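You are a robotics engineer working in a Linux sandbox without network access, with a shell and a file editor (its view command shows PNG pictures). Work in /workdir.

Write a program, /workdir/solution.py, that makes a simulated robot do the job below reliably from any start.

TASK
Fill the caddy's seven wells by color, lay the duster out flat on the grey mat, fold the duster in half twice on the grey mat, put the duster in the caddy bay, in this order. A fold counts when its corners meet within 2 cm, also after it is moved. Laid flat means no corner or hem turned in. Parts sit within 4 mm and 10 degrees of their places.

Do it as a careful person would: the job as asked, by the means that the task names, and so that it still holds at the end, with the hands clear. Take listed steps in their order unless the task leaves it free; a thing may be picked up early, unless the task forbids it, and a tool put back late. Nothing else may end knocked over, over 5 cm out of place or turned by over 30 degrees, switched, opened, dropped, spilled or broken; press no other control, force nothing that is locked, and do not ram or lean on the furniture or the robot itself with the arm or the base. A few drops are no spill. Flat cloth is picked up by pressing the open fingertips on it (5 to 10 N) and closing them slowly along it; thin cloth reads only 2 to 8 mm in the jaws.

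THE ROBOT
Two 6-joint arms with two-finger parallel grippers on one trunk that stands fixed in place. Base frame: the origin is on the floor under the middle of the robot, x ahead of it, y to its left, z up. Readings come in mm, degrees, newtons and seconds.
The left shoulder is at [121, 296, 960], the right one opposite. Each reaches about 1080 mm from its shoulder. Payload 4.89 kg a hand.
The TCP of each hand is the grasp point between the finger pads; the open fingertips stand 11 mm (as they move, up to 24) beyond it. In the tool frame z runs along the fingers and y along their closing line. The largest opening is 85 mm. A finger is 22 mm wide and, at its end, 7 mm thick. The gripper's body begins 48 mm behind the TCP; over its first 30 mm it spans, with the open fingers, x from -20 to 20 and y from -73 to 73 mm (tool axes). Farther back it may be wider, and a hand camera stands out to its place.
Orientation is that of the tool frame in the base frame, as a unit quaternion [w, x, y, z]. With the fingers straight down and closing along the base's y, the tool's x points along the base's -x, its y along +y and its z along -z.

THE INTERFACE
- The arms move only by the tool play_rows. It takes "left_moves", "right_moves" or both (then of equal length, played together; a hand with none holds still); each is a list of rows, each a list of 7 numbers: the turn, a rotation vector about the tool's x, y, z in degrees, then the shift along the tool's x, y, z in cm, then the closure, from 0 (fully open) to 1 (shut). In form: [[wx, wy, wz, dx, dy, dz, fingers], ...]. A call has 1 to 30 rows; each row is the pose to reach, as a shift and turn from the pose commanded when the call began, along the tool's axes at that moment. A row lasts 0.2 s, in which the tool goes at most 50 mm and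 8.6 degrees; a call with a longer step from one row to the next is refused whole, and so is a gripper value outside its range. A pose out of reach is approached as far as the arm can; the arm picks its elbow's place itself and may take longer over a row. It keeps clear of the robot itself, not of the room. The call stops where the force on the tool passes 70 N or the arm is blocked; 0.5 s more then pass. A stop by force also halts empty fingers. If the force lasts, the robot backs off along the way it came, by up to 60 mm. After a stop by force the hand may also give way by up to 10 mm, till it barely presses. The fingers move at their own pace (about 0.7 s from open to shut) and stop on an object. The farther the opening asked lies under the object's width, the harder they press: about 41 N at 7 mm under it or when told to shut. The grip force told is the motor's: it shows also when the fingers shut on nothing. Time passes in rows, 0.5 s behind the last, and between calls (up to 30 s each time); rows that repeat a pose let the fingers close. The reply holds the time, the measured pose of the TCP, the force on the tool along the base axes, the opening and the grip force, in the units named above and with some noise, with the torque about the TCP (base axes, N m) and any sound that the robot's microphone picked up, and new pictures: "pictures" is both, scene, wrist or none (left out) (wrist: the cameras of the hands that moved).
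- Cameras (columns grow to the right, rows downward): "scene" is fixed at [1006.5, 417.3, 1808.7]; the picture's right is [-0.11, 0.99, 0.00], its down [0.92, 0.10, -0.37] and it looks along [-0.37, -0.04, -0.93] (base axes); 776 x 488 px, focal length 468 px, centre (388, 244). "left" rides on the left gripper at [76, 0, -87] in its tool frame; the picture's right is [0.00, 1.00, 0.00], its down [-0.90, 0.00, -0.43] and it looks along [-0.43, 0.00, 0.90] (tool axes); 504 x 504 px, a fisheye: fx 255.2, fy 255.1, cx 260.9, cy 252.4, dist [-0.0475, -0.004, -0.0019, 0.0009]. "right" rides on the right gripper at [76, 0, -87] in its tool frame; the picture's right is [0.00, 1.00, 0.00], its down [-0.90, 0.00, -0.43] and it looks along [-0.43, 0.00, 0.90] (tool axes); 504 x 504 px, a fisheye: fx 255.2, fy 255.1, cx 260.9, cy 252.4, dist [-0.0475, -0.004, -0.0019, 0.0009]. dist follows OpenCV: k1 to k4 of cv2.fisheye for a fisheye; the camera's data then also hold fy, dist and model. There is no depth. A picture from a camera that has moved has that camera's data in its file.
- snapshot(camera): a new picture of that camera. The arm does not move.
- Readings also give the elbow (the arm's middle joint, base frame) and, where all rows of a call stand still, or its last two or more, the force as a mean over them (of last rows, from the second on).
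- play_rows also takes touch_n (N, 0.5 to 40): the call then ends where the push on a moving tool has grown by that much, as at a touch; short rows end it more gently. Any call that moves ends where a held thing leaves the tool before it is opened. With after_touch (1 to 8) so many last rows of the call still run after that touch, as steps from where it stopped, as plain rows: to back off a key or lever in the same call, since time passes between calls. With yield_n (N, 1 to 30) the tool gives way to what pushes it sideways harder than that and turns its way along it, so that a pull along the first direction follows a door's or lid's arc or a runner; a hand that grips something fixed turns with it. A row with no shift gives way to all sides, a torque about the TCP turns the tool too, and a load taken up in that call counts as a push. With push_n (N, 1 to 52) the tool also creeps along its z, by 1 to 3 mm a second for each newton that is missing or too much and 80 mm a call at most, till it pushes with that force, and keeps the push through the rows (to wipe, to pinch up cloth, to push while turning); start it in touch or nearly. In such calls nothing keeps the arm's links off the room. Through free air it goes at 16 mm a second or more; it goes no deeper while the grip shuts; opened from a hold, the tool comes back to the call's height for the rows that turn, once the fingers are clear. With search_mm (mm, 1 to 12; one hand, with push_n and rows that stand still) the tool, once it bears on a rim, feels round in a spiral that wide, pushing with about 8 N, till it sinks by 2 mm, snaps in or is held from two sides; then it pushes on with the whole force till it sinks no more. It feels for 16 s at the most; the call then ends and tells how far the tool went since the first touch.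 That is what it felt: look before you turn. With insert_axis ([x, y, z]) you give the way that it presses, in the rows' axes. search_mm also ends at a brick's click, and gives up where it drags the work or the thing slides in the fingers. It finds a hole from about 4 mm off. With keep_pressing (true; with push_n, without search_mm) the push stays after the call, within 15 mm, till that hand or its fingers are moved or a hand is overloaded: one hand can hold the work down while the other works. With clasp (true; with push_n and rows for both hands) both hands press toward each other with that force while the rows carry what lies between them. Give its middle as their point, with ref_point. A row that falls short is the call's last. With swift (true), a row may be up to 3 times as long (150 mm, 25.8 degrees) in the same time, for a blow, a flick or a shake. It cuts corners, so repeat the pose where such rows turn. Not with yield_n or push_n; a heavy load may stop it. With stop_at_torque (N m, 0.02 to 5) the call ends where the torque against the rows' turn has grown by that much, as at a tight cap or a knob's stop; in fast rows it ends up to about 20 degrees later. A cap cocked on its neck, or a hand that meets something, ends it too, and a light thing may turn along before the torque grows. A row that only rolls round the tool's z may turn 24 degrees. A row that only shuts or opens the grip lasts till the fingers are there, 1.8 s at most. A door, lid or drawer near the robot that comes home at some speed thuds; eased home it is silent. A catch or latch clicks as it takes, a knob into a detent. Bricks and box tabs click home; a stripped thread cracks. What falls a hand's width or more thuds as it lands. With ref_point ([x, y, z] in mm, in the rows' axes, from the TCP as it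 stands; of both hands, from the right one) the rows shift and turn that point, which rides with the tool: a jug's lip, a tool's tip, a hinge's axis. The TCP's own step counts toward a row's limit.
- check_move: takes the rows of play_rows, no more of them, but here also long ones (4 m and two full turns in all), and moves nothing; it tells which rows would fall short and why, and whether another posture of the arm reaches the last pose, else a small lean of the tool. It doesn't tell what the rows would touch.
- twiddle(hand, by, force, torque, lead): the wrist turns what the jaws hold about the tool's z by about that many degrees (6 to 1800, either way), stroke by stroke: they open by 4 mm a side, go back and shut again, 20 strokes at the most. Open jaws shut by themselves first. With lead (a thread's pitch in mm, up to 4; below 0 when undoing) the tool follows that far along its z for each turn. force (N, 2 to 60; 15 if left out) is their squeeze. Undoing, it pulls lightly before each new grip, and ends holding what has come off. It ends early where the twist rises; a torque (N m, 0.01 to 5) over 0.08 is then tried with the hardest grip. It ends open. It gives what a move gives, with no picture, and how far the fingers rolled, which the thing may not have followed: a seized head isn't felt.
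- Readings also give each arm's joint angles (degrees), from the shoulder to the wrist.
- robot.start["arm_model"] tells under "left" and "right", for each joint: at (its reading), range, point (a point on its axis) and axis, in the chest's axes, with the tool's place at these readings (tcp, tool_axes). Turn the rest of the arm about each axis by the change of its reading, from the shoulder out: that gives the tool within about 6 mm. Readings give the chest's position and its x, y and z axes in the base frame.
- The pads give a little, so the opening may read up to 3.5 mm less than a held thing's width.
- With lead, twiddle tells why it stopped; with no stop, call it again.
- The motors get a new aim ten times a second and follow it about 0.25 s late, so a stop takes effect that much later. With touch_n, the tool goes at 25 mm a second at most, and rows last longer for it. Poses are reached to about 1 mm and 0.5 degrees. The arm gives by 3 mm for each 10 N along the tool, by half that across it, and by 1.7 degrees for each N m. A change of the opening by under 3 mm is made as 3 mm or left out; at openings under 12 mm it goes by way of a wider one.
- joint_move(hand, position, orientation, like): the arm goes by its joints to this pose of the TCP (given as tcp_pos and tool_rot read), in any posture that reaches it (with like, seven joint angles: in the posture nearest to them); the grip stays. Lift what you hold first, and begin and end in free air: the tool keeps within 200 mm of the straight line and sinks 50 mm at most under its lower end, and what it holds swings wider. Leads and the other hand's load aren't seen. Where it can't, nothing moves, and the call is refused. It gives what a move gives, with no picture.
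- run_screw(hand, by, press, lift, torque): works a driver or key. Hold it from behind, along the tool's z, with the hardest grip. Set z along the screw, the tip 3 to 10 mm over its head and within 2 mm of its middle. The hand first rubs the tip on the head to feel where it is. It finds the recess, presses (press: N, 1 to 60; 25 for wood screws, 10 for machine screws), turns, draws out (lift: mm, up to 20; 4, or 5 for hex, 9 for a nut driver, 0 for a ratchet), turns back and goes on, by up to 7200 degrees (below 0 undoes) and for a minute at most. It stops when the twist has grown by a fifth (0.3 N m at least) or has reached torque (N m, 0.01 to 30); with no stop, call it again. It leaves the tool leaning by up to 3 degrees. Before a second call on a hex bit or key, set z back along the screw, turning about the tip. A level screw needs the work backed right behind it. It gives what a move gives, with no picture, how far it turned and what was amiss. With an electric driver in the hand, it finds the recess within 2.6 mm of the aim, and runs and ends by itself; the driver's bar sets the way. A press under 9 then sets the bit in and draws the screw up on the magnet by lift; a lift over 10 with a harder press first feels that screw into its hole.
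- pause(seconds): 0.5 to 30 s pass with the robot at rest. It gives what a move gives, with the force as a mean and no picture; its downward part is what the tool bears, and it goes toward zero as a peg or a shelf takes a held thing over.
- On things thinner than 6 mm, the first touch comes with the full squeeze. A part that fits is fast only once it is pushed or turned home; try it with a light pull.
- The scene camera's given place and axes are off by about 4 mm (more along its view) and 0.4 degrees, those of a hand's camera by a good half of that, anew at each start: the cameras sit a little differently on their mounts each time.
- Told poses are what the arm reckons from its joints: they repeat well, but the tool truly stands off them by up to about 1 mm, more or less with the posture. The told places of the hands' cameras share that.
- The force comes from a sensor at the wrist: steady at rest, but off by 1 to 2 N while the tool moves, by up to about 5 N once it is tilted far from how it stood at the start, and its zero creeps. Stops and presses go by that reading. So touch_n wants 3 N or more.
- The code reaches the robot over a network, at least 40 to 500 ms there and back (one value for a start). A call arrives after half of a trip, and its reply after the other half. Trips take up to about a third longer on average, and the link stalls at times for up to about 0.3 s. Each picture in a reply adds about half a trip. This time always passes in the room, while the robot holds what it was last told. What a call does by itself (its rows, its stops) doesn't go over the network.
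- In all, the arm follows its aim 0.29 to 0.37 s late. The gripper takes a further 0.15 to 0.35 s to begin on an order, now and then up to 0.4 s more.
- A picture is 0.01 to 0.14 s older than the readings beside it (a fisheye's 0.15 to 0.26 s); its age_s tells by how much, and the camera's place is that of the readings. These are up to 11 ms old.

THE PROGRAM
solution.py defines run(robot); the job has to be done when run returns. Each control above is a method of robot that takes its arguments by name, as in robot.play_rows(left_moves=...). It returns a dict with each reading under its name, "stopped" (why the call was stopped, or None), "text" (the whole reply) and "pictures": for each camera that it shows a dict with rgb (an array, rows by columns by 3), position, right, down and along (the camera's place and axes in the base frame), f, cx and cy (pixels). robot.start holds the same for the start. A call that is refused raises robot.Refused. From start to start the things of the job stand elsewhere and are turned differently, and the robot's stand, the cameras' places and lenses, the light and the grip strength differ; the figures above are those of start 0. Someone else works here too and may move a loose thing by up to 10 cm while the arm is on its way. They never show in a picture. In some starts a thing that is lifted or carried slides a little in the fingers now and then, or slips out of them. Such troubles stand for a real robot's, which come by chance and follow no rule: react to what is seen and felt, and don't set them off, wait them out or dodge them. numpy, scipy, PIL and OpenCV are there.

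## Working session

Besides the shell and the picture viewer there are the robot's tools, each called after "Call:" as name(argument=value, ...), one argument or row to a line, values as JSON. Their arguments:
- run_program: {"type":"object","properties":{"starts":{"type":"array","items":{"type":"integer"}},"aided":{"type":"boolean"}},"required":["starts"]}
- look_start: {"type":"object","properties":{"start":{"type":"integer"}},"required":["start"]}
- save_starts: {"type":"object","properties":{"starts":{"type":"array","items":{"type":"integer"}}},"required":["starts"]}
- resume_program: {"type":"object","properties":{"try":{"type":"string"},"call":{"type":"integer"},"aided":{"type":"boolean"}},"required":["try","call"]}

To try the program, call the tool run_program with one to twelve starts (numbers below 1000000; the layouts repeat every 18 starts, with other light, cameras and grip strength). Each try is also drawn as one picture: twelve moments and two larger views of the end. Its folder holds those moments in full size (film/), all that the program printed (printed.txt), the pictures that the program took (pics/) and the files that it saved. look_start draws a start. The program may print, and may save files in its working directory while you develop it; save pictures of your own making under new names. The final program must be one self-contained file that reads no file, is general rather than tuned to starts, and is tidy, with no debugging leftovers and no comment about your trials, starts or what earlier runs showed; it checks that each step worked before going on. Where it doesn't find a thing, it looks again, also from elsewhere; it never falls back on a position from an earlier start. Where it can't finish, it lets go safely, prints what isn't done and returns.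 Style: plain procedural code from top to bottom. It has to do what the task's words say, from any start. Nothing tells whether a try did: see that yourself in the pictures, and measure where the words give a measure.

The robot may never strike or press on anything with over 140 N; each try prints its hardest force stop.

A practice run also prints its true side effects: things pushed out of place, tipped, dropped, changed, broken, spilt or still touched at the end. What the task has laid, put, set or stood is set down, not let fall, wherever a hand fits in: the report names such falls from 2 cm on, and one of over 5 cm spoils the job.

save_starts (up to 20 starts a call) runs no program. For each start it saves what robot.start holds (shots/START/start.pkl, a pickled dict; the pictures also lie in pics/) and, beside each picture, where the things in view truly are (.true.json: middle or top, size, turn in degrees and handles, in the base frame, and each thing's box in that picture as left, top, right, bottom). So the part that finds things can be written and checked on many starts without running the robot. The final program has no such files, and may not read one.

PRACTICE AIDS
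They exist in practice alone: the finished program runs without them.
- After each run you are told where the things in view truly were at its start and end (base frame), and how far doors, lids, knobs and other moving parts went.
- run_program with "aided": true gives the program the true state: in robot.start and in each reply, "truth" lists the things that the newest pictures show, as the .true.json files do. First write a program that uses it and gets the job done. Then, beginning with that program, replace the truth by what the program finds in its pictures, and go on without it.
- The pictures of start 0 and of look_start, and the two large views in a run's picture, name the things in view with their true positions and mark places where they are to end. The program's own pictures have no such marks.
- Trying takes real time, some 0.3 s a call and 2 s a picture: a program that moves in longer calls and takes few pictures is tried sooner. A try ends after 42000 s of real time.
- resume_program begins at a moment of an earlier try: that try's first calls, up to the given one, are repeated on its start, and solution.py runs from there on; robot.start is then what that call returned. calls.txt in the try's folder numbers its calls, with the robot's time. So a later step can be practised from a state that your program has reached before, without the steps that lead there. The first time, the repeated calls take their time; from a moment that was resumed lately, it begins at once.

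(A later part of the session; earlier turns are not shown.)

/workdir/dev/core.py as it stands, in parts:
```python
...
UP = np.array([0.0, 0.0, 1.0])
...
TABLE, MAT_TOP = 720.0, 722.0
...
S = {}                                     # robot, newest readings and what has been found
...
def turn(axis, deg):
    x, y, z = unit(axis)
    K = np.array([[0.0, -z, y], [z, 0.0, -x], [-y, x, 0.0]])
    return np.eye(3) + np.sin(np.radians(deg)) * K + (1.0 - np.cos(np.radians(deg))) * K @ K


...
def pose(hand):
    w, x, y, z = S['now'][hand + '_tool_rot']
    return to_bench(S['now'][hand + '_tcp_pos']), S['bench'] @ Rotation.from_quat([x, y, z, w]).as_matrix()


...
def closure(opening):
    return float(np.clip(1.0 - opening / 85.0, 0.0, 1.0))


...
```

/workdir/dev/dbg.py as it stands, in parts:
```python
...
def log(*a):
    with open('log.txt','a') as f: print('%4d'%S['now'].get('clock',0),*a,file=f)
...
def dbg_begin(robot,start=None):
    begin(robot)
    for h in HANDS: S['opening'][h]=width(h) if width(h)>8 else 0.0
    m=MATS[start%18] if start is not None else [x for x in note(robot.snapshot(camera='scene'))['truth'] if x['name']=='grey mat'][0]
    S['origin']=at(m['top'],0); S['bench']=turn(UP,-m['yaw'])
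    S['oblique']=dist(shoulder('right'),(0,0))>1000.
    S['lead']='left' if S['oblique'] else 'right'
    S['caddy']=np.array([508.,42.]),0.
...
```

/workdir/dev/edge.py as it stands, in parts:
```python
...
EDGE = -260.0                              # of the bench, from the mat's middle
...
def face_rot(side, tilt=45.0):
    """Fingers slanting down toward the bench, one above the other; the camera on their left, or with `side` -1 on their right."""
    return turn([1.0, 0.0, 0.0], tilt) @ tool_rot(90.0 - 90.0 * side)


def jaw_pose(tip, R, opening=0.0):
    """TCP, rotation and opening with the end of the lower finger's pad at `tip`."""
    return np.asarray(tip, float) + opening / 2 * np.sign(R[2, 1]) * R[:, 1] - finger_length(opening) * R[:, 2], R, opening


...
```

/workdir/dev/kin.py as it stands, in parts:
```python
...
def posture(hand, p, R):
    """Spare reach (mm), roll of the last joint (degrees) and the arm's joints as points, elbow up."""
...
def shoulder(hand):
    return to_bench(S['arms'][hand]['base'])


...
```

```bash
cd /workdir/dev; sed -n 381,682p cloth.py; cat see.py
```

```text
    if not (pinch_corners(tracks, held, opening) and follow(tracks, 1, 6)):
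        return False
    together(({hand: reaching(hand, *track[6])[:2] for hand, track in tracks.items()}, 8), touch_n=6.0)
    log('  taut', dist(fingertips('left'), fingertips('right')).round(), width('left'), width('right')) #DBG
    return has_cloth(HANDS) and follow(tracks, 7)


def open_out(ring):
    """Opens a bunched duster. Hung from any point, its lowest one is a corner; hung from that, the opposite corner is lowest.
    Stretched between those two, it falls into a triangle, whose short sides are hems."""
    ahead, toward = heading(-15.0), heading(-15.0) / 100.0
    for _ in range(3):
        drag_by_corner(tip_grips(ring, toward), np.array([255.0, -130.0]), ahead, [(360.0, 250.0), (380.0, 425.0), (365.0, 370.0)])
        ring, toward = survey(), -ahead / 10.0
        log('# rope', round(np.ptp(ring @ ahead))) #DBG
        if np.ptp(ring @ ahead) > 335.0:
            break
    for ends in itertools.product(tip_grips(ring, -ahead / 10.0)[:4], tip_grips(ring, ahead / 10.0)[:4]):
        held, grips = ({hand: end[k] for hand, end in zip(HANDS, ends)} for k in (0, 1))
        tracks, _ = plan_lay(grips, -1, 375.0, 85.0, 240.0)
        if tracks:
            log('# stretch') #DBG
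            hang_and_lay(tracks, held, 45.0)
            let_go(HANDS, 45.0)
            break
    ring = survey()
    lay_by_hem(ring, likely_corners(ring))


def lay_hem_down(tracks, ahead):
    """Lets the held hem go, tips it forward and irons it out at both corners."""
    ends = {hand: fingertips(hand)[:2] for hand in HANDS}
    together(({hand: (pose(hand)[0] + at(18.0 * ahead, -5.0), None, 40.0) for hand in HANDS}, 5),
             (shifted(HANDS, at(28.0 * ahead, -5.0)), 3), (shifted(HANDS, at(28.0 * ahead, 35.0)), 2))
    rotation = {hand: reaching(hand, at(ends[hand] + 20.0 * ahead, MAT_TOP), tracks[hand][-1][1])[1] for hand in HANDS}
    for back in (55.0, 25.0):
        iron({hand: (ends[hand] - back * ahead, ahead, rotation[hand]) for hand in HANDS})
    rise_clear(HANDS)
    for hand in HANDS:
        park(hand, 35.0 * (S['oblique'] and hand == 'left'))


def hem_flaw(ring, a, b):
    """How unlike one whole hem the outline is between two corners. A short one must have a notch, where a pleat ends."""
    chord, hem = ring[b[1]] - ring[a[1]], stretch(ring, a[1], b[1])
    slack, aside = SIDE - np.linalg.norm(chord), cross(hem - hem[0], unit(chord))
    hull = cv2.convexHull(np.float32([*hem, hem.mean(0) + 200.0 * heading(bearing(chord) + 90.0)]))
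    notch = max(cv2.pointPolygonTest(hull, tuple(point), True) for point in hem[::3])
    return a[0] + b[0] + max(slack / np.interp(notch, [4.0, 9.0], [20.0, 100.0]), -slack / 4.0 - 2.0) + aside.max() / 20.0 + 9.0 * (slack > 175.0)


def hem_grip(corner, along, other):
    """Place and closing direction of a pinch across the hem that leaves a corner by `along`; at a narrow corner it is farther along."""
    inward = heading(bearing(along) + 90.0 * np.sign(cross(along, other)))
    narrow = np.clip((other @ along - 0.35) / 0.35, 0.0, 1.0)
    return corner + (16.0 + 30.0 * narrow) * along + (30.0 - 9.0 * narrow) * inward, bearing(inward)


def lay_by_hem(ring, corners):
    """Hangs the duster from the two likeliest ends of a hem and lays it on the mat; False if no such hem is in reach.
    Where it can be, it is flipped: drawn over itself, so that the held hem comes to lie on top and can be ironed out."""
    hems = [(hem_flaw(ring, a, b), a, b) for a, b in itertools.permutations(corners, 2)]
    choices = [(flaw + 2.5 * (not flipped), a, b, flipped) for flaw, a, b in hems if flaw < 14.0 for flipped in (True, False)]
    for _, a, b, flipped in sorted(choices, key=lambda choice: choice[0]):
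        order = 1 if (ring[b[1]] - ring[a[1]]) @ heading(lay_frame()[0]) > 0.0 else -1
        ends = dict(zip(HANDS, [(ring[a[1]], a[2], a[3]), (ring[b[1]], b[3], b[2])][::order]))
        tracks, ahead = plan_lay({hand: hem_grip(*end) for hand, end in ends.items()}, order if flipped else -order, SIDE - 36.0, SIDE / 2 - 55.0, 290.0)
        if tracks:
            log('lay', round(_, 1), ring[a[1]].round(), ring[b[1]].round(), ahead.round(), flipped) #DBG
            if hang_and_lay(tracks, {hand: (corner, unit(along + other)) for hand, (corner, along, other) in ends.items()}, 40.0) and flipped:
                lay_hem_down(tracks, ahead)
            else:
                let_go(HANDS, 45.0)
            return True
    return False


def on_mat(ring):
    return bool((abs(ring) < MAT_HALF + 3.0).all())


def corner_lack(ring):
    """The corners that an outline's sides make, and how far it stays from each."""
    quad = four_corners(ring)
    return quad, np.array([dist(ring, corner).min() for corner in quad])


def lies_flat(ring, slack):
    if share(ring) < 0.88:
        return False
    quad, lack = corner_lack(ring)
    sides = side_lengths(ring)
    dent = max(cv2.pointPolygonTest(np.float32(quad), tuple(point), True) for point in ring[::5])
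    log('flat?', round(share(ring), 3), sides.round(), np.round(lack, 1), round(dent, 1)) #DBG
    return share(ring) > 0.985 - slack / 250.0 and max(SIDE - 5.0 - sides.min(), lack.max(), dent) < slack and on_mat(ring)


def lay_flat():
    """Drags, hangs and irons the duster till it lies flat on the mat; tells its outline. Each pinch leaves a mark in the cloth,
    which is allowed for. The longer it gets no flatter, the more freely the corners are chosen."""
    chance, widest, stalls, slack = np.random.default_rng(int(S['now']['clock'])), 0.0, 0, 10.0
    for _ in range(V.get('tries', 14)):
        ring = survey()
        if lies_flat(ring, slack):
            return ring
        slack = min(slack + 2.5 * (share(ring) > 0.92), 20.0)
        stalls = 0 if share(ring) > widest + 0.03 else stalls + 1
        widest = max(widest, share(ring))
        corners = [(flaw + min(stalls, 2) * chance.random(), *rest) for flaw, *rest in likely_corners(ring)]
        if ring[:, 0].mean() > MAT_HALF[0]:
            drag_onto_mat(ring)
        elif share(ring) < (0.7 if stalls % 4 == 3 else 0.42) or not lay_by_hem(ring, corners):
            open_out(ring)
            widest = 0.0
    raise Trouble('the duster does not lie flat')


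# ---------------------------------------------------------------- folding and stowing

def midline(ring, yaw):
    """The middles of the two opposite sides of an outline that lie along `yaw`, in that order."""
    quad = four_corners(ring)
    middles = (quad + np.roll(quad, -1, 0)) / 2
    k = np.argmin(middles @ heading(yaw))
    return middles[k], middles[k - 2]


def plan_fold(grips, end, yaw, ahead, leans=(None,)):
    """Tracks that lift the cloth by its middle line till both halves hang, trail them along `ahead`,
    and lay that line down along `yaw` at about `end`."""
    for askew, lean in itertools.product((0.0, -6.0, 6.0, -12.0, 12.0), leans):
        onward = heading(ahead + askew)
        route = swung(grips, 165.0, end - 215.0 * onward, yaw + askew)
        route += [(end - back * onward, z, *route[-1][2:]) for back, z in ((210.0, 124.0), (105.0, 93.0), (20.0, 22.0), (0.0, 12.0))]
        tracks = plan_ways(bar_ways(grips, route), lean)
        if tracks:
            log('  plan', askew, lean) #DBG
            return tracks
    return None


def measured(ring, yaw, z):
    """The duster's outline after a close look along its midline; None if it is no longer what it was."""
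    a, b = midline(ring, yaw)
    close = measure((a + b) / 2, bearing(b - a), z)
    if close is not None: log('close', round(share(close), 3), side_lengths(close).round(1), four_corners(close).round().astype(int).tolist()) #DBG
    return close if close is not None and abs(share(close) - share(ring)) < 0.08 else None


def fold_once(ring):
    """Lifts the flat duster by the middles of two opposite hems and lays it down doubled, its crease toward the robot."""
    close = measured(ring, -90.0 * S['oblique'], MAT_TOP + 2.0)
    if close is None:
        return
    line = midline(close, -90.0 * S['oblique'])
    log('fold 1', *line); dbg_cloth('flat') #DBG
    along = unit(line[1] - line[0])
    grips = {hand: (end + inside * along, bearing(along) + 90.0) for hand, end, inside in zip(HANDS, line, (25.0, -25.0))}
    tracks = plan_fold(grips, np.array([0.0, -176.0]), -8.0, -98.0)
    if tracks:
        grips = {hand: (grips[hand][0], reaching(hand, *tracks[hand][0])[1]) for hand in HANDS}
        for hand, (xy, R) in grips.items():
            travel(hand, tip_pose(at(xy, MAT_TOP + 70.0), R), R, 43.0)
        press(grips, 43.0)
        if gather(HANDS):
            follow(tracks, 1)
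        let_go(HANDS)


def slide_top(hand, xy, shift, R):
    """Slides the upper half of the doubled duster over the lower one."""
    travel(hand, tip_pose(at(xy, MAT_TOP + 55.0), R, 85.0), R, 85.0)
    press({hand: (xy, R)}, 85.0, 5.0)
    move(hand, (pose(hand)[0] + at(shift, 0.0), None, None, 7), (None, None, None, 2), push_n=5.0)
    move(hand, (pose(hand)[0] + 8.0 * UP, None, None, 2), (pose(hand)[0] + 55.0 * UP,))


def raise_ruck(crease, hem):
    """Makes both halves of the doubled duster stand in one ruck along its midline. Fingertips gather only the layer
    that they bear on, so the upper half is slid back while they gather the lower one."""
    outward = unit(hem - crease)
    middle = crease + 42.0 * outward
    for hand in sorted(HANDS, key=lambda h: h != S['lead']):
        tracks = plan_ways({hand: [(at(xy, MAT_TOP), bearing(outward) + 90.0) for xy in (middle, middle - 24.0 * outward, hem)]})
        if tracks:
            break
    else:
        return
    R, _, Q = (reaching(hand, *stop)[1] for stop in tracks[hand])
    slide_top(hand, middle, -SLIDE * outward, R)
    dbg_diff('slid', hand) #DBG
    travel(hand, tip_pose(at(hem, MAT_TOP + 70.0), Q), Q, 85.0)
    overhang = np.clip((hem - hem_at(look(hand), hem - 5.0 * outward, outward)) @ outward, -3.0, 18.0)
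    log('  overhang', overhang.round(1)) #DBG
    if overhang > 5.0:
        slide_top(hand, middle, -overhang * outward, R)
    spot = hem + (1.0 - overhang) * outward
    travel(hand, tip_pose(at(spot, MAT_TOP + 55.0), Q, 50.0), Q, 50.0)
    press({hand: (spot, Q)}, 50.0)
    gather([hand])
    move(hand, (pose(hand)[0] + 25.0 * UP,), (pose(hand)[0] + 4.0 * UP,), speed=60.0)
    move(hand, (None, None, 50.0, 3), (None, None, None, 2), (pose(hand)[0] + 55.0 * UP,))
    dbg_diff('rucked', hand) #DBG
    slide_top(hand, middle + 3.0 * outward, SLIDE * outward, R)
    dbg_diff('back', hand) #DBG
    park(hand)


def hang_by_ruck(crease, hem):
    """Takes the doubled duster by its ruck, hangs it from there and lays it down in four; False if the fingers miss a layer."""
    far, near = sorted(HANDS, key=lambda hand: hand != S['lead'])
    outward = unit(hem - crease)
    grips = {hand: (hem - inside * outward, bearing(outward) - 90.0) for hand, inside in ((far, 20.0), (near, 122.0))}
    leans = [{near: a, far: -b} for a, b in ((14.0, 8.0), (20.0, 12.0), (26.0, 14.0))]
    tracks = plan_fold(grips, np.array([125.0, -112.0]), 90.0 if far == 'right' else -90.0, 0.0, leans)
    if not tracks:
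        return True
    rotation = {hand: reaching(hand, *tracks[hand][0])[1] for hand in HANDS}
    over = lambda hand, z, opening: (tip_pose(at(grips[hand][0], MAT_TOP + z), rotation[hand], opening), rotation[hand], opening)
    scoop = lambda hand: move(hand, *[over(hand, 4.5, opening) for opening in (58.0, 38.0, 19.0, 0.0)], (None, None, None, 1), speed=80.0)
    travel(near, *over(near, 80.0, 60.0))
    travel(far, *over(far, 70.0, 58.0))
    scoop(far)
    dbg_diff('taken', far) #DBG
    taken = width(far) > FOUR_LAYERS
    if taken:
        move(far, over(far, 45.0, 0.0), over(far, 14.0, 0.0), speed=80.0)
        scoop(near)
        dbg_diff('taken', near) #DBG
        taken = has_cloth(HANDS)
    if taken and follow(tracks, 1, 6):
        dbg_cloth('hanging', near) #DBG
        follow(tracks, 6)
    let_go(HANDS)
    for hand in HANDS:
        park(hand)
    return taken


def fold_again(ring):
    """Folds the doubled duster across its first fold. A ruck through both halves shows in that its long sides are short."""
    missed = False
    for _ in range(6):
        close = measured(ring, 82.0, MAT_TOP + 4.0)
        if close is None:
            return
        if missed or np.sort(side_lengths(close))[2] > SIDE - 20.0:
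            raise_ruck(*midline(close, 82.0))
            missed = False
        elif hang_by_ruck(*midline(close, 82.0)):
            return
        else:
            missed = True


def lies_folded(ring, long_side, slack):
    """Whether an outline is that of the duster folded with its layers on one another: a layer that is off sticks out."""
    if abs(share(ring) * 2.0 * SIDE / long_side - 1.0) > 0.2:
        return False
    quad, lack = corner_lack(ring)
    excess = np.sort(side_lengths(ring)) - [SIDE / 2, SIDE / 2, long_side, long_side]
    dent = max(abs(cv2.pointPolygonTest(np.float32(quad), tuple(point), True)) for point in ring[::5])
    log('folded?', round(share(ring), 3), excess.round(1), lack.round(1), round(dent, 1)) #DBG
    return max(excess.max() - 4.0, -excess.min() - 8.0, lack.max(), dent + 2.0) < slack


def stow(ring):
    """Takes the folded duster by the middle of its last fold and draws it over the wall into the bay."""
    hand, close = S['lead'], measured(ring, 90.0, MAT_TOP + 6.0)
    if close is None:
        return
    quad = four_corners(close)
    k = np.argmax((quad + np.roll(quad, -1, 0))[:, 0])
    fold, closing = (quad[k] + quad[k - 3]) / 2, bearing(quad[k - 3] - quad[k]) - 90.0
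    outward, bay, yaw = heading(closing), on_caddy(BAY), closing + (S['caddy'][1] - closing + 45.0) % 90.0 - 45.0
    pin, ahead = fold - 30.0 * outward, heading(yaw)
    way = [(at(pin, MAT_TOP), closing), (at(pin + 5.0 * outward, MAT_TOP + 45.0), closing), (at(pin + 50.0 * outward, MAT_TOP + 100.0), closing)]
    way += [(at(bay + step * ahead, WELL_FLOOR + z), yaw) for step, z in ((-170.0, 96.0), (-10.0, 96.0), (41.0, 50.0), (53.0, 22.0), (51.0, 12.0))]
    tracks = plan_ways({hand: way}) if clear_of_caddy(fold) else None
    log('stow', bay, yaw, bool(tracks)); dbg_cloth('packet') #DBG
    if not tracks:
        return
    span = np.clip(MAT_HALF[0] - 10.0 - pin[0], 38.0, 52.0)
    R = turn(np.cross(UP, at(outward, 0.0)), 4.0) @ reaching(hand, *tracks[hand][0])[1]
    centred = lambda opening: pin + opening / 2 * outward
    travel(hand, tip_pose(at(centred(span), MAT_TOP + 70.0), R), R, span)
    press({hand: (centred(span), R)}, span, 7.0)
    z = pose(hand)[0][2]
    move(hand, *[(at(tip_pose(at(centred(w), z), R, w), z), R, w, 2) for w in np.linspace(span - 6.0, 0.0, 9)], (None, None, 0.0, 2), push_n=7.0)
    move(hand, (None, None, 0.0, 3), push_n=7.0)
    dbg_cloth('scooped', hand) #DBG
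    log('  scooped', width(hand)) #DBG
    if 1.5 < width(hand) < 14.0:
        follow(tracks, 1, speed=100.0)
    let_go([hand], 26.0)


def in_bay():
    """The duster's outline if it lies inside the bay, else None."""
    ring = measure(on_caddy(BAY), 90.0, WELL_FLOOR + 6.0)
    if ring is not None: log('bay', ((ring - on_caddy(BAY)) @ axes(S['caddy'][1]).T).min(0), ((ring - on_caddy(BAY)) @ axes(S['caddy'][1]).T).max(0)) #DBG
    return ring if ring is not None and abs((ring - on_caddy(BAY)) @ axes(S['caddy'][1]).T).max() < BAY_HALF + 10.0 else None


def project(pic, points):
    """Pixels of points given in the base frame."""
    d = np.asarray(points, float) - pic['position']
    x, y, z = d @ pic['right'], d @ pic['down'], d @ pic['along']
    if pic.get('model') == 'fisheye':
        r = np.hypot(x, y) + 1e-9
        t = np.arctan2(r, z)
        k = np.polyval([*pic['dist'][::-1], 1.0], t * t) * t / r
        k = np.where(t < 1.08, k, 1e3)
    else:
        k = 1.0 / np.maximum(z, 1e-3)
    return np.stack([pic['cx'] + pic['f'] * k * x, pic['cy'] + pic.get('fy', pic['f']) * k * y], -1)


def colours(pic, xy, z):
    """What the picture shows at a grid of places at height z; NaN out of view."""
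    uv = project(pic, np.dstack([xy, np.broadcast_to(z, xy.shape[:2])])).astype(np.float32)
    return cv2.remap(pic['rgb'].astype(np.float32), uv[..., 0], uv[..., 1], cv2.INTER_LINEAR, borderValue=(np.nan,) * 3)


def tone(rgb):
    return np.log(rgb + 25.0)


def fit_ring(pic, centre, z, radius, slack=3.0):
    """Centre, radius and edge share of the round edge nearest to a guess."""
    centre = np.array(centre[:2], float)
    rays = heading(np.arange(0, 360, 5.0)).T
    for reach in (slack, 1.5):
        radii = radius + np.arange(-reach - 0.5, reach + 0.6, 0.125)
        patch = np.nan_to_num(np.sqrt(colours(pic, centre + rays[:, None] * radii[None, :, None], z)))
        edge = np.linalg.norm(patch[:, 8:] - patch[:, :-8], axis=2)
        edge = cv2.GaussianBlur(edge, (7, 1), 1.5)
        found, strength = radii[4:-4][edge.argmax(1)], edge.max(1)
        A = np.column_stack([rays, np.ones(len(rays))])
        trust = np.minimum(strength / 1.0, 1.0)
        fit = np.array([0.0, 0.0, np.median(found)])
        for scale in (reach, 1.0, 0.5, 0.3, 0.3, 0.3):
            w = trust / (1 + ((A @ fit - found) / scale) ** 2) + 1e-6
            fit = np.linalg.lstsq(A * w[:, None], found * w, rcond=None)[0]
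        centre, radius = centre + fit[:2], fit[2]
    return centre, radius, float(np.mean((abs(A @ fit - found) < 0.6) & (strength > 0.25)))


def plan_grid(centre, half, step, yaw=0.0):
    """Places of a top view's pixels: columns along the frame's x, rows along its y."""
    xs, ys = (np.arange(-round(h / step), round(h / step) + 1) * step for h in half)
    return np.asarray(centre[:2], float) + np.dstack(np.meshgrid(xs, ys)) @ axes(yaw)


def contrast(image, blur):
    """Light and dark against the surroundings, from -1 to 1; 0 out of view."""
    grey = tone(image.mean(2))
    seen = np.isfinite(grey).astype(np.float32)
    grey = np.nan_to_num(grey)
    around = cv2.GaussianBlur(grey, (0, 0), blur) / (cv2.GaussianBlur(seen, (0, 0), blur) + 1e-6)
    return (np.tanh((grey - around) / 0.15) * seen).astype(np.float32)


def best_match(field, grid, pattern, yaws):
    """Score, place and turn at which a pattern fits a top view best."""
    side = int(np.hypot(*pattern.shape)) // 2
    middle = (np.array(pattern.shape[::-1]) - 1) / 2
    best = (-1.0, None, None)
    for yaw in yaws:
        A = axes(yaw).T
        turned = cv2.warpAffine(pattern, np.column_stack([A, side - A @ middle]), (2 * side + 1, 2 * side + 1))
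        score = cv2.filter2D(field, -1, turned, borderType=cv2.BORDER_CONSTANT) / np.sum(pattern ** 2)
        spot = np.unravel_index(score.argmax(), score.shape)
        best = max(best, (float(score[spot]), grid[spot], float(yaw)), key=lambda b: b[0])
    return best


def mat_edges(pic, centre, yaw, slack):
    """Points on the mat's outline near a guess of it, with the outward direction there."""
    along = np.linspace(-0.9, 0.9, 30)
    sides = np.array([[1.0, 0.0], [0.0, 1.0], [-1.0, 0.0], [0.0, -1.0]])
    spots = np.concatenate([(side + along[:, None] * side[::-1]) * MAT_HALF for side in sides]) @ axes(yaw) + centre
    outward = np.repeat(sides, len(along), axis=0)
    steps = np.arange(-slack - 3, slack + 3.1, 0.5)
    strip = colours(pic, spots[:, None] + (outward @ axes(yaw))[:, None] * steps[None, :, None], MAT_TOP).mean(2)
    rise = cv2.GaussianBlur(np.nan_to_num(strip[:, 12:] - strip[:, :-12]), (9, 1), 2.0)
    good = (rise.max(1) > 25) & np.isfinite(strip).all(1)
    return (spots + outward @ axes(yaw) * steps[6:-6][rise.argmax(1)][:, None])[good], outward[good]


def fit_mat(pic, centre, yaw):
    """The mat's middle and turn from its outline, and the share of the outline that fits."""
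    for slack in (14.0, 6.0):
        points, outward = mat_edges(pic, centre, yaw, slack)
        if len(points) < 20:
            return centre, yaw, 0.0
        miss = lambda v: np.sum((points - v[:2]) @ axes(v[2]).T * outward, 1) - abs(outward) @ MAT_HALF * v[3]
        fit = least_squares(miss, [*centre, yaw, 1.0], loss='cauchy', f_scale=1.5).x
        centre, yaw = fit[:2], fit[2]
    return centre, yaw, np.sum(abs(miss(fit)) < 2.5) / 120


def find_mat(pic):
    grid = plan_grid((750.0, 150.0), (600.0, 800.0), 6.0)
    drawn = np.where((abs(plan_grid((0, 0), MAT_HALF + 36, 6.0)) < MAT_HALF).all(2), 60.0, 160.0)
    _, centre, yaw = best_match(contrast(colours(pic, grid, MAT_TOP), 3.0), grid, contrast(drawn[..., None], 3.0), np.arange(0, 180, 3))
    return fit_mat(pic, centre, yaw if heading(yaw + 90.0) @ centre > 0 else yaw - 180.0)


def without_hand(pic):
    """A hand camera's picture with the rows that show the fingers blanked."""
    rgb = pic['rgb'].astype(np.float32)
    rgb[int(pic['cy']) + 14:] = np.nan
    return {**pic, 'rgb': rgb}


def true_up(hand, pic):
    """Corrects the hand camera's sideways place by the seam between the shut fingers."""
    p, R = pose(hand)
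    across, along = np.meshgrid(np.arange(-12.0, 12.0, 0.1), np.arange(-2.0, 16.0))
    points = p + np.dstack([np.full_like(across, 11.0), across, along]) @ R.T
    profile = ndimage.gaussian_filter1d(tone(colours(pic, points[..., :2], points[..., 2])).mean((0, 2)), 3.0)
    dip = np.minimum(profile[:-50], profile[50:]) - profile[25:-25]
    if dip.max() > 0.12:
        S['lens_shift'][hand][0] -= across[0, 25 + dip.argmax()]
    log('true_up', hand, dip.max().round(2), S['lens_shift']) #DBG


def colour_gap(a, b, shade=0.4):
    """Difference of two tones, in which light and shade count by this share only."""
    d = a - b
    return np.linalg.norm(d - (1.0 - shade) * d.mean(-1, keepdims=True), axis=-1)
```

```bash
cd /workdir; tail -25 runs/112_start5/calls.txt | cut -c1-200; cat runs/112_start5/log.txt | cut -c1-260; cat runs/112_start5/printed.txt | tail -5; cat dev/mk.sh; cat dev/lib.py; cat dev/t17.py
```

```text
95 279.1 s play_rows
96 284.6 s play_rows
97 287.5 s play_rows
98 288.0 s snapshot
99 296.2 s play_rows
100 297.4 s play_rows
101 297.8 s snapshot
102 305.3 s play_rows
103 307.9 s play_rows
104 311.7 s play_rows
105 313.5 s play_rows
106 314.7 s play_rows
107 315.2 s snapshot
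108 316.6 s play_rows
109 317.0 s snapshot
110 318.5 s play_rows
111 319.7 s play_rows
112 320.1 s snapshot
113 321.5 s play_rows
114 321.9 s snapshot
115 323.4 s play_rows
116 325.6 s play_rows
117 326.0 s snapshot
118 329.0 s play_rows
119 329.5 s snapshot
 223 WELLS
 223 TRUE survey (172,-166,7) (-107,-201,13) (-148,90,8) (145,127,5) top 14.0 open 0.98 pairs 293 all 413 w 0.0 0.0
 240 close 0.982 [284.7 296.  302.2 298.6] [[-108, -204], [174, -166], [144, 128], [-156, 91]]
 240 fold 1 [  32.73 -185.35] [ -5.71 109.33]
 240 TRUE flat (172,-166,7) (-107,-201,13) (-148,90,8) (145,127,5) top 14.0 open 0.98 pairs 293 all 413 w 0.0 0.0
 240   plan 0.0 None
 256   torque [('l', [-0.2, 0.002, 0.0], 6.8, -0.05, 0), ('r', [-0.181, 0.084, -0.032], 7.4, -0.34, -6)]
 258   GATHER CUT clock: 258.2 left_tcp_pos: [640.9, 609.0, 746.6] left_tool_rot: [0.005, -0.444, 0.896, 0.002] left_force: [0.2, 0.4, -0.3] left_mean force: [-0.98, 0.21, 9.48] left_torque: [-0.03, 0.0, 0.0] left_grip_width: 29.3 left_finger_force: 0.1 left_j
 264   gathered [(7.6, 2.3), (7.2, 2.0)] 
 266 TRUE pinched (162,-168,6) (-93,-197,13) (-131,94,9) (128,128,1) top 18.0 open 0.89 pairs 261 all 393 w 2.3 2.0
 266 [[-2.0, 87.0, 725.0], [29.0, -159.0, 726.0]]
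 287 TRUE survey (60,-274,-3) (66,-272,15) (60,21,11) (57,23,1) top 16.0 open 0.51 pairs 18 all 297 w 30.4 29.9
 305 strip [[199.0, -271.0], [202.0, 22.0], [48.0, 26.0], [64.0, -271.0]]
 305 overs [ 8.71 13.47]
 307 SHORT  ["t of reach, approached as far as the arm can: row 8 (row 8: the arm would meet the robot's body; short by 29.0 mm and 6.0 degrees)"]
 313 SHORT  ["t of reach, approached as far as the arm can: row 1 (row 1: the arm would meet the robot's body; short by 29.0 mm and 5.0 degrees)"]
 318 SHORT  ["t of reach, approached as far as the arm can: row 1 (row 1: the arm would meet the robot's body; short by 30.0 mm and 5.0 degrees)"]
 323 SHORT  ["t of reach, approached as far as the arm can: row 1 (row 1: the arm would meet the robot's body; short by 29.0 mm and 5.0 degrees)"]
 329   faces [0.0, 0.0]
 329 TROUBLE miss
 329 END 200.19193863868713
cd /workdir/dev; cat core.py kin.py see.py parts.py cloth.py "$@" > ../solution.py; python3 -m py_compile ../solution.py
import sys,glob,re
sys.path.insert(0,'/workdir/dev')
from util import load_start,truth,load_pic,ortho,save,grid
for _f in ('core','kin','see','parts','cloth'): exec(open('/workdir/dev/%s.py'%_f).read())
np.set_printoptions(precision=2,suppress=True,linewidth=170)
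def matframe(i):
    m=[x for x in truth(i%18) if x['name']=='grey mat'][0]; c=np.array(m['top'][:2]); E=np.array([heading(m['yaw']),heading(m['yaw']+90)])
    return (lambda x,y: c+np.array([x,y])@E),(lambda p:E@(np.array(p[:2])-c)),c,m['yaw']
def pics(run,kind='wrist'):
    fs=sorted(glob.glob(run+'/pics/*.png'),key=lambda f:int(f.split('/')[-1].split('_')[0]))
    return [f for f in fs if ('scene' in f)==(kind=='scene') and not f.split('/')[-1].startswith('000')]
class Fake: pass
def fake(i,bench=True):
    r=Fake(); r.start=load_start(i%18); S.clear(); begin(r)
    if bench:
        _,_,c,yaw=matframe(i); S['origin']=at(c,0); S['bench']=turn(UP,-yaw)
    return r
def bpic(f): return placed(load_pic(f))
def log(*a): print(*a)
np.set_printoptions(legacy='1.25')
from lib import *
def face_rot(yaw,tilt,side):
    z=at(np.sin(np.radians(tilt))*heading(yaw),-np.cos(np.radians(tilt))); x=side*at(heading(yaw+90.),0.)
    return np.column_stack([x,np.cross(z,x),z])
for i in (5,1,6,9):
    fake(i); print('layout',i,shoulder('left').round(),shoulder('right').round())
    for tilt in (35,45):
      for name,y,z in (('edge',-262,722),('hang',-200,1045),('far',-20,870),('end',-170,732)):
        P={}
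        for hand,x,side in (('left',55,1),('right',175,-1)):
            R=face_rot(90,tilt,side); p=np.array([x,y,z])-23.5*R[:,2]; P[hand]=(p,R)
        print(' ',tilt,name,[(h[0],round(posture(h,*P[h])[0]),round(posture(h,*P[h])[1])) for h in HANDS],'gap',round(arm_gap(P)))
```

```bash
cd /workdir/dev; cat > e14.py <<'EOF'

def frot(side,tilt,yaw):
    return turn(UP,yaw)@face_rot(side,tilt)
def chk(hand,*stops):
    p,R=pose(hand)
    rows=[[*np.degrees(Rotation.from_matrix(R.T @ Q).as_rotvec()).tolist(), *(R.T @ (q - p) / 10).tolist(), closure(w)] for q,Q,w in stops]
    try: return S['robot'].check_move(**{hand+'_moves':rows})['text']
    except Exception as e: return 'EXC '+str(e)
def run(robot):
    dbg_begin(robot)
    log(pose('left')[0],shoulder('left'),S['now']['left_joint angles'], S['now']['left_elbow'])
    first=True
    for side in (1,-1):
      for tilt in (45,35):
        for yaw in (0,-20,20):
          for x in (60,80,120,160):
            R=frot(side,tilt,yaw)
            st=[jaw_pose([x,EDGE-out,TABLE+z],R,85.) for out,z in ((30,70),(30,-36),(3,-36),(3,5))]
            t=chk('left',*st)
            if first: log(t); first=False
            log(side,tilt,yaw,x,round(posture('left',*st[1][:2])[1]),t.replace('\n',' ')[:230])
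EOF
sh mk.sh edge.py dbg.py e14.py
```

```text
(no output)
```

Call:
resume_program(
  try="112_start5",
  call=101,
  aided=true,
)

```text
start 5: the program ran to its end; ended at 319 s after 49 calls; force stops 0; side effects: none; picture: runs/113_start5/film.png
truly, at the start (base frame, mm): paint pot middle [936.0, 420.0, 746.0], turned 73.0 degrees; paint pot middle [863.0, 346.0, 746.0], turned -86.0 degrees; paint pot middle [847.0, 468.0, 746.0], turned -79.0 degrees; wax stick middle [1041.0, 483.0, 745.0], turned 9.0 degrees; wax stick middle [928.0, 497.0, 745.0], turned 20.0 degrees; wax stick middle [898.0, 585.0, 745.0], turned -138.0 degrees; wax stick middle [793.0, 375.0, 745.0], turned -44.0 degrees; duster middle [707.0, 240.0, 736.0], its own corners [[630.0, 251.0, 721.0], [630.0, 160.0, 721.0], [795.0, 315.0, 721.0], [693.0, 367.0, 722.0]], 36% lying open; grey mat top [582.0, 547.0, 722.0], turned -45.0 degrees; caddy bay top [862.0, 108.0, 726.0], turned -45.0 degrees; work shorts middle [310.0, 776.0, 746.0], its own corners (two of the hem, then the upper outer ends) [[384.0, 811.0, 721.0], [265.0, 680.0, 721.0], [314.0, 787.0, 741.0], [342.0, 773.0, 748.0]], the middle of its top edge [389.0, 799.0, 744.0], 21% lying open; touch-up caddy middle [906.0, 152.0, 738.0], turned -45.0 degrees
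truly, at the end (base frame, mm): paint pot middle [936.0, 420.0, 746.0], turned 73.0 degrees; paint pot middle [863.0, 346.0, 746.0], turned -86.0 degrees; paint pot middle [847.0, 468.0, 746.0], turned -79.0 degrees; wax stick middle [1041.0, 483.0, 745.0], turned 9.0 degrees; wax stick middle [928.0, 497.0, 745.0], turned 20.0 degrees; wax stick middle [898.0, 585.0, 745.0], turned -138.0 degrees; wax stick middle [793.0, 375.0, 745.0], turned -44.0 degrees; duster middle [583.0, 369.0, 724.0], its own corners [[431.0, 311.0, 719.0], [436.0, 308.0, 737.0], [639.0, 519.0, 733.0], [639.0, 523.0, 723.0]], 51% lying open; grey mat top [582.0, 547.0, 722.0], turned -45.0 degrees; caddy bay top [862.0, 108.0, 726.0], turned -45.0 degrees
```

```bash
cd /workdir; cut -c1-330 runs/113_start5/log.txt
```

```text
 297 [ 117.87 -254.91 1003.4 ] [-279.24 -458.84  959.9 ] [3.7, -6.9, 0.0, 119.0, 117.1, 95.9, -131.4] [9.0, 416.2, 1382.0]
 297 every row is in reach
 297 1 45 0 60 -35 every row is in reach
 297 1 45 0 80 -34 every row is in reach
 297 1 45 0 120 -30 every row is in reach
 297 1 45 0 160 -28 every row is in reach
 297 1 45 -20 60 -62 left hand would fall short: row 2 (row 2: the arm would meet the robot's body; short by 7.0 mm and 0.0 degrees; another posture of the arm reaches the last pose)
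 297 1 45 -20 80 -60 every row is in reach
 297 1 45 -20 120 -57 every row is in reach
 297 1 45 -20 160 -54 every row is in reach
 297 1 45 20 60 -6 every row is in reach
 297 1 45 20 80 -4 every row is in reach
 297 1 45 20 120 -1 every row is in reach
 297 1 45 20 160 1 every row is in reach
 297 1 35 0 60 -38 every row is in reach
 297 1 35 0 80 -36 every row is in reach
 297 1 35 0 120 -33 every row is in reach
 297 1 35 0 160 -30 every row is in reach
 297 1 35 -20 60 -63 every row is in reach
 297 1 35 -20 80 -61 every row is in reach
 297 1 35 -20 120 -57 every row is in reach
 297 1 35 -20 160 -54 every row is in reach
 297 1 35 20 60 -13 every row is in reach
 297 1 35 20 80 -11 every row is in reach
 297 1 35 20 120 -8 every row is in reach
 297 1 35 20 160 -5 every row is in reach
 297 -1 45 0 60 145 left hand would fall short: row 1, 2, 3, 4 (row 1: joint 6 at its end (1 is at the shoulder); short by 72.0 mm and 37.0 degrees; another posture of the arm reaches the last pose)
 297 -1 45 0 80 146 left hand would fall short: row 1, 2, 3, 4 (row 1: joint 6 at its end (1 is at the shoulder); short by 68.0 mm and 36.0 degrees; another posture of the arm reaches the last pose)
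 297 -1 45 0 120 150 left hand would fall short: row 1, 2, 3, 4 (row 1: joint 6 at its end (1 is at the shoulder); short by 62.0 mm and 34.0 degrees; another posture of the arm reaches the last pose)
 297 -1 45 0 160 152 left hand would fall short: row 1, 2, 3, 4 (row 1: joint 6 at its end (1 is at the shoulder); short by 59.0 mm and 32.0 degrees; another posture of the arm reaches the last pose)
 297 -1 45 -20 60 118 left hand would fall short: row 1, 2, 3, 4 (row 1: joint 6 at its end (1 is at the shoulder); short by 95.0 mm and 59.0 degrees; another posture of the arm reaches the last pose)
 297 -1 45 -20 80 120 left hand would fall short: row 1, 2, 3, 4 (row 1: joint 6 at its end (1 is at the shoulder); short by 90.0 mm and 58.0 degrees; another posture of the arm reaches the last pose)
 297 -1 45 -20 120 123 left hand would fall short: row 1, 2, 3, 4 (row 1: joint 6 at its end (1 is at the shoulder); short by 88.0 mm and 57.0 degrees; another posture of the arm reaches the last pose)
 297 -1 45 -20 160 126 left hand would fall short: row 1, 2, 3, 4 (row 1: joint 6 at its end (1 is at the shoulder); short by 87.0 mm and 55.0 degrees; another posture of the arm reaches the last pose)
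 297 -1 45 20 60 174 left hand would fall short: row 1, 2, 3, 4 (row 1: joint 6 at its end (1 is at the shoulder); short by 27.0 mm and 12.0 degrees; another posture of the arm reaches the last pose)
 297 -1 45 20 80 176 left hand would fall short: row 1, 2, 3, 4 (row 1: joint 6 at its end (1 is at the shoulder); short by 23.0 mm and 10.0 degrees; another posture of the arm reaches the last pose)
 297 -1 45 20 120 179 left hand would fall short: row 1, 2, 3, 4 (row 1: joint 6 at its end (1 is at the shoulder); short by 14.0 mm and 7.0 degrees; another posture of the arm reaches the last pose)
 297 -1 45 20 160 -179 left hand would fall short: row 1, 2, 3, 4 (row 1: joint 6 at its end (1 is at the shoulder); short by 8.0 mm and 4.0 degrees; another posture of the arm reaches the last pose)
 297 -1 35 0 60 142 left hand would fall short: row 1, 2, 3, 4 (row 1: joint 6 at its end (1 is at the shoulder); short by 83.0 mm and 41.0 degrees; another posture of the arm reaches the last pose)
 297 -1 35 0 80 144 left hand would fall short: row 1, 2, 3, 4 (row 1: joint 6 at its end (1 is at the shoulder); short by 78.0 mm and 40.0 degrees; another posture of the arm reaches the last pose)
 297 -1 35 0 120 147 left hand would fall short: row 1, 2, 3, 4 (row 1: joint 6 at its end (1 is at the shoulder); short by 71.0 mm and 37.0 degrees; another posture of the arm reaches the last pose)
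 297 -1 35 0 160 150 left hand would fall short: row 1, 2, 3, 4 (row 1: joint 6 at its end (1 is at the shoulder); short by 68.0 mm and 35.0 degrees; another posture of the arm reaches the last pose)
 297 -1 35 -20 60 117 left hand would fall short: row 1, 2, 3, 4 (row 1: joint 6 at its end (1 is at the shoulder); short by 102.0 mm and 62.0 degrees; another posture of the arm reaches the last pose)
 297 -1 35 -20 80 119 left hand would fall short: row 1, 2, 3, 4 (row 1: joint 6 at its end (1 is at the shoulder); short by 98.0 mm and 61.0 degrees; another posture of the arm reaches the last pose)
 297 -1 35 -20 120 123 left hand would fall short: row 1, 2, 3, 4 (row 1: joint 6 at its end (1 is at the shoulder); short by 95.0 mm and 59.0 degrees; another posture of the arm reaches the last pose)
 297 -1 35 -20 160 126 left hand would fall short: row 1, 2, 3, 4 (row 1: joint 6 at its end (1 is at the shoulder); short by 96.0 mm and 58.0 degrees; another posture of the arm reaches the last pose)
 297 -1 35 20 60 167 left hand would fall short: row 1, 2, 3, 4 (row 1: joint 6 at its end (1 is at the shoulder); short by 47.0 mm and 19.0 degrees; another posture of the arm reaches the last pose)
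 297 -1 35 20 80 169 left hand would fall short: row 1, 2, 3, 4 (row 1: joint 6 at its end (1 is at the shoulder); short by 41.0 mm and 16.0 degrees; another posture of the arm reaches the last pose)
 297 -1 35 20 120 172 left hand would fall short: row 1, 2, 3, 4 (row 1: joint 6 at its end (1 is at the shoulder); short by 33.0 mm and 13.0 degrees; another posture of the arm reaches the last pose)
 297 -1 35 20 160 175 left hand would fall short: row 1, 2, 3, 4 (row 1: joint 6 at its end (1 is at the shoulder); short by 25.0 mm and 10.0 degrees; another posture of the arm reaches the last pose)
```

```bash
cd /workdir; cut -c1-220 runs/111_start9/log.txt; ls runs/111_start9/pics | grep png | tail -30 | tr '\n' ' '; cat dev/wv.py; cat dev/t14.py; cat dev/st.py
```

```text
 169 WELLS
 169 TRUE survey (-144,89,13) (146,89,10) (151,-203,6) (-140,-203,5) top 13.0 open 0.99 pairs 291 all 415 w 60.0 59.6
 185 close 0.982 [293.1 294.8 295.3 296.3] [[152, -202], [152, 91], [-143, 96], [-144, -199]]
 185 fold 1 [   3.85 -200.76] [ 4.71 93.43]
 185 TRUE flat (-144,89,13) (146,89,10) (151,-203,6) (-140,-203,5) top 13.0 open 0.99 pairs 291 all 415 w 60.0 0.0
 185   plan 0.0 None
 201   torque [('l', [-0.19, -0.01, -0.011], 6.5, -0.11, 0), ('r', [0.02, -0.03, -0.0], 7.4, 0.0, 0)]
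 208   gathered [(7.0, 2.0), (7.2, 2.0)] 
 210 TRUE pinched (-130,91,8) (130,89,10) (137,-202,6) (-125,-203,5) top 16.0 open 0.91 pairs 262 all 396 w 2.0 2.0
 210 [[5.0, -176.0, 726.0], [5.0, 68.0, 724.0]]
 230 TRUE survey (-22,17,11) (-15,17,1) (-15,-273,-12) (-18,-277,2) top 12.0 open 0.49 pairs 14 all 294 w 30.0 30.0
 246 strip [[124.0, -272.0], [127.0, 19.0], [-22.0, 25.0], [-23.0, -272.0]]
 246 overs [ 9.88 15.56]
 272   faces [2.0, 2.0]
 272 TRUE gripped (-23,10,12) (-15,13,1) (-12,-276,18) (-14,-275,18) top 18.0 open 0.49 pairs 13 all 289 w 2.0 2.0
 278 TRUE hang (-18,-286,-126) (-9,-313,-124) (-12,-317,160) (-15,-316,161) top 164.0 open 0.07 pairs 28 all 288 w 2.0 2.0
 284 TRUE fore (-21,-228,0) (-12,-225,11) (-13,-18,118) (-15,-17,118) top 120.0 open 0.39 pairs 14 all 241 w 2.0 2.0
 288 TRUE back (-21,-228,-1) (-12,-225,11) (-13,-123,91) (-15,-122,92) top 94.0 open 0.31 pairs 15 all 141 w 2.0 2.0
 294 TRUE laid (-21,-228,1) (-15,-230,5) (-15,-233,23) (-17,-233,23) top 25.0 open 0.25 pairs 7 all 23 w 2.0 2.0
 308 TRUE survey (-21,-228,0) (-15,-229,5) (-17,-240,4) (-20,-238,12) top 16.0 open 0.26 pairs 8 all 15 w 16.0 15.6
 308 END 422.32468247413635
086_scene.png 087_scene.png 088_scene.png 091_right.png 103_right.png 111_scene.png 114_right.png 121_left.png 124_right.png 127_left.png 129_right.png 132_left.png 134_right.png 136_left.png 138_left.png 140_right.png 142_scene.png 144_right.png 146_left.png 148_right.png 150_left.png 152_right.png 157_scene.png # wv.py cols size RUN:start:n,n,n ... : raw pictures
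import sys,glob,cv2,numpy as np
cols,size=int(sys.argv[1]),int(sys.argv[2]); ims=[]
for a in sys.argv[3:]:
    r,s,ns=a.split(':')
    ns=range(*map(int,ns.split('-'))) if '-' in ns else map(int,ns.split(','))
    for n in ns:
        for f in glob.glob('/workdir/runs/%03d_start%s/pics/%03d_*.png'%(int(r),s,n)):
            im=cv2.imread(f)
            if 'scene' in f and len(a.split('-'))>1: continue
            im=cv2.resize(im[:,144:632] if 'scene' in f else im[20:420,55:455],(size,size),interpolation=cv2.INTER_AREA)
            cv2.putText(im,s+':'+f.split('/')[-1][:-4],(2,14),0,0.5,(0,0,255),1); ims.append(im)
while len(ims)%cols: ims.append(ims[0]*0)
cv2.imwrite('/workdir/my/a.png',np.vstack([np.hstack(ims[i:i+cols]) for i in range(0,len(ims),cols)])); print(len(ims))
from lib import *
import sys
num=lambda s:[float(x) for x in re.findall(r'-?\d+\.?\d*',s)]
for run in sys.argv[1:]:
  for f in sorted(glob.glob('/workdir/runs/%s_start*/log.txt'%run)):
    s=int(re.search(r'start(\d+)',f)[1]); L=open(f).read().split('\n')
    for i,l in enumerate(L):
        if ' fold 1 ' in l:
            a=np.array(num(l.split('fold 1')[1])).reshape(2,2)
            C=np.array(num(L[i+1].split('flat')[1].split('top')[0])).reshape(4,3)
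            j=[k for k in range(i,len(L)) if 'TRUE survey' in L[k]]
            if not j: continue
            E=np.array(num(L[j[0]].split('survey')[1].split('top')[0])).reshape(4,3)
            g=[x for x in L[i:j[0]] if 'gathered' in x]
            u=unit(a[1]-a[0]); n=heading(bearing(u)+90)  # n: left of the line; side that ends up...
            out=[]
            for k in (0,1):
                idx=np.argsort(abs((C[:,:2]-a[k])@u))[:2]; idx=idx[np.argsort((C[idx,:2]-a[k])@n)]  # -n side first
                d=dist(C[idx],a[k]); 
                out.append('pred %4d got %4d lat %4d z(%2d %2d)->(%2d %2d)'%(d[0]-d[1],(E[idx[0]]-E[idx[1]])[:2]@heading(82),(E[idx[0]]-E[idx[1]])[:2]@heading(-8),*C[idx,2],*E[idx,2]))
            print(run,s,'D' if s%18 in(0,2,4,5,8,11,13,17) else 'H',' | '.join(out),g[0].split('gathered')[1] if g else '')
# st.py RUN [starts]: one line per start
import sys,glob,re,numpy as np
run=sys.argv[1]
fs=sorted(glob.glob('/workdir/runs/%s_start*/log.txt'%run),key=lambda f:int(re.search(r'start(\d+)',f)[1]))
for f in fs:
    s=re.search(r'start(\d+)',f)[1]
    if len(sys.argv)>2 and s not in sys.argv[2:]: continue
    L=open(f).read().split('WELLS')[-1].split('\n'); out=[]
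    for l in L:
        w=l.split()
        if len(w)<2: continue
        if w[1]=='TRUE' and w[2] in('survey','stowed','packet') and 'open' in l:
            o=float(re.search(r'open ([\d.]+)',l)[1]); p,a=re.search(r'pairs (\d+) all (\d+)',l).groups()
            t='%s%d'%({'survey':'','stowed':'B','packet':'P'}[w[2]],round(o*100))+('/a'+a if int(a)<80 else '/p'+p if int(p)<70 and o<.6 else '')
            if not out or out[-1]!=t: out.append(t)
        elif w[1]=='drag': out.append('d')
        elif w[1]=='lay': out.append('L'+w[2]+('' if w[-1]=='True' else 'n'))
        elif w[1]=='flat?':
            v=re.findall(r'\[([^\]]*)\]',l); out[-1]+='(%d)'%max(map(float,v[1].split()))
        elif w[1]=='fold': out.append('F')
        elif w[1]=='overhang': out.append('R%d'%float(w[2]))
        elif w[1]=='taken': out.append('t'+'|'.join(x for x in w[-2:] if float(x)<20))
        elif w[1]=='scooped': out.append('s'+w[2])
        elif w[1] in('LOST','TROUBLE','SHORT'): out.append(w[1])
        elif w[1].startswith('#'): out.append(' '.join(w[1:]))
    print(s,'D' if int(s)%18 in(0,2,4,5,8,11,13,17) else 'H',' '.join(out)[:int(__import__('os').environ.get('W',330))])
```

```bash
cd /workdir/dev; python3 wv.py 4 380 111:9:114,121,124,132,134,136,146,148,150,152,157,111
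```

```text
12
```

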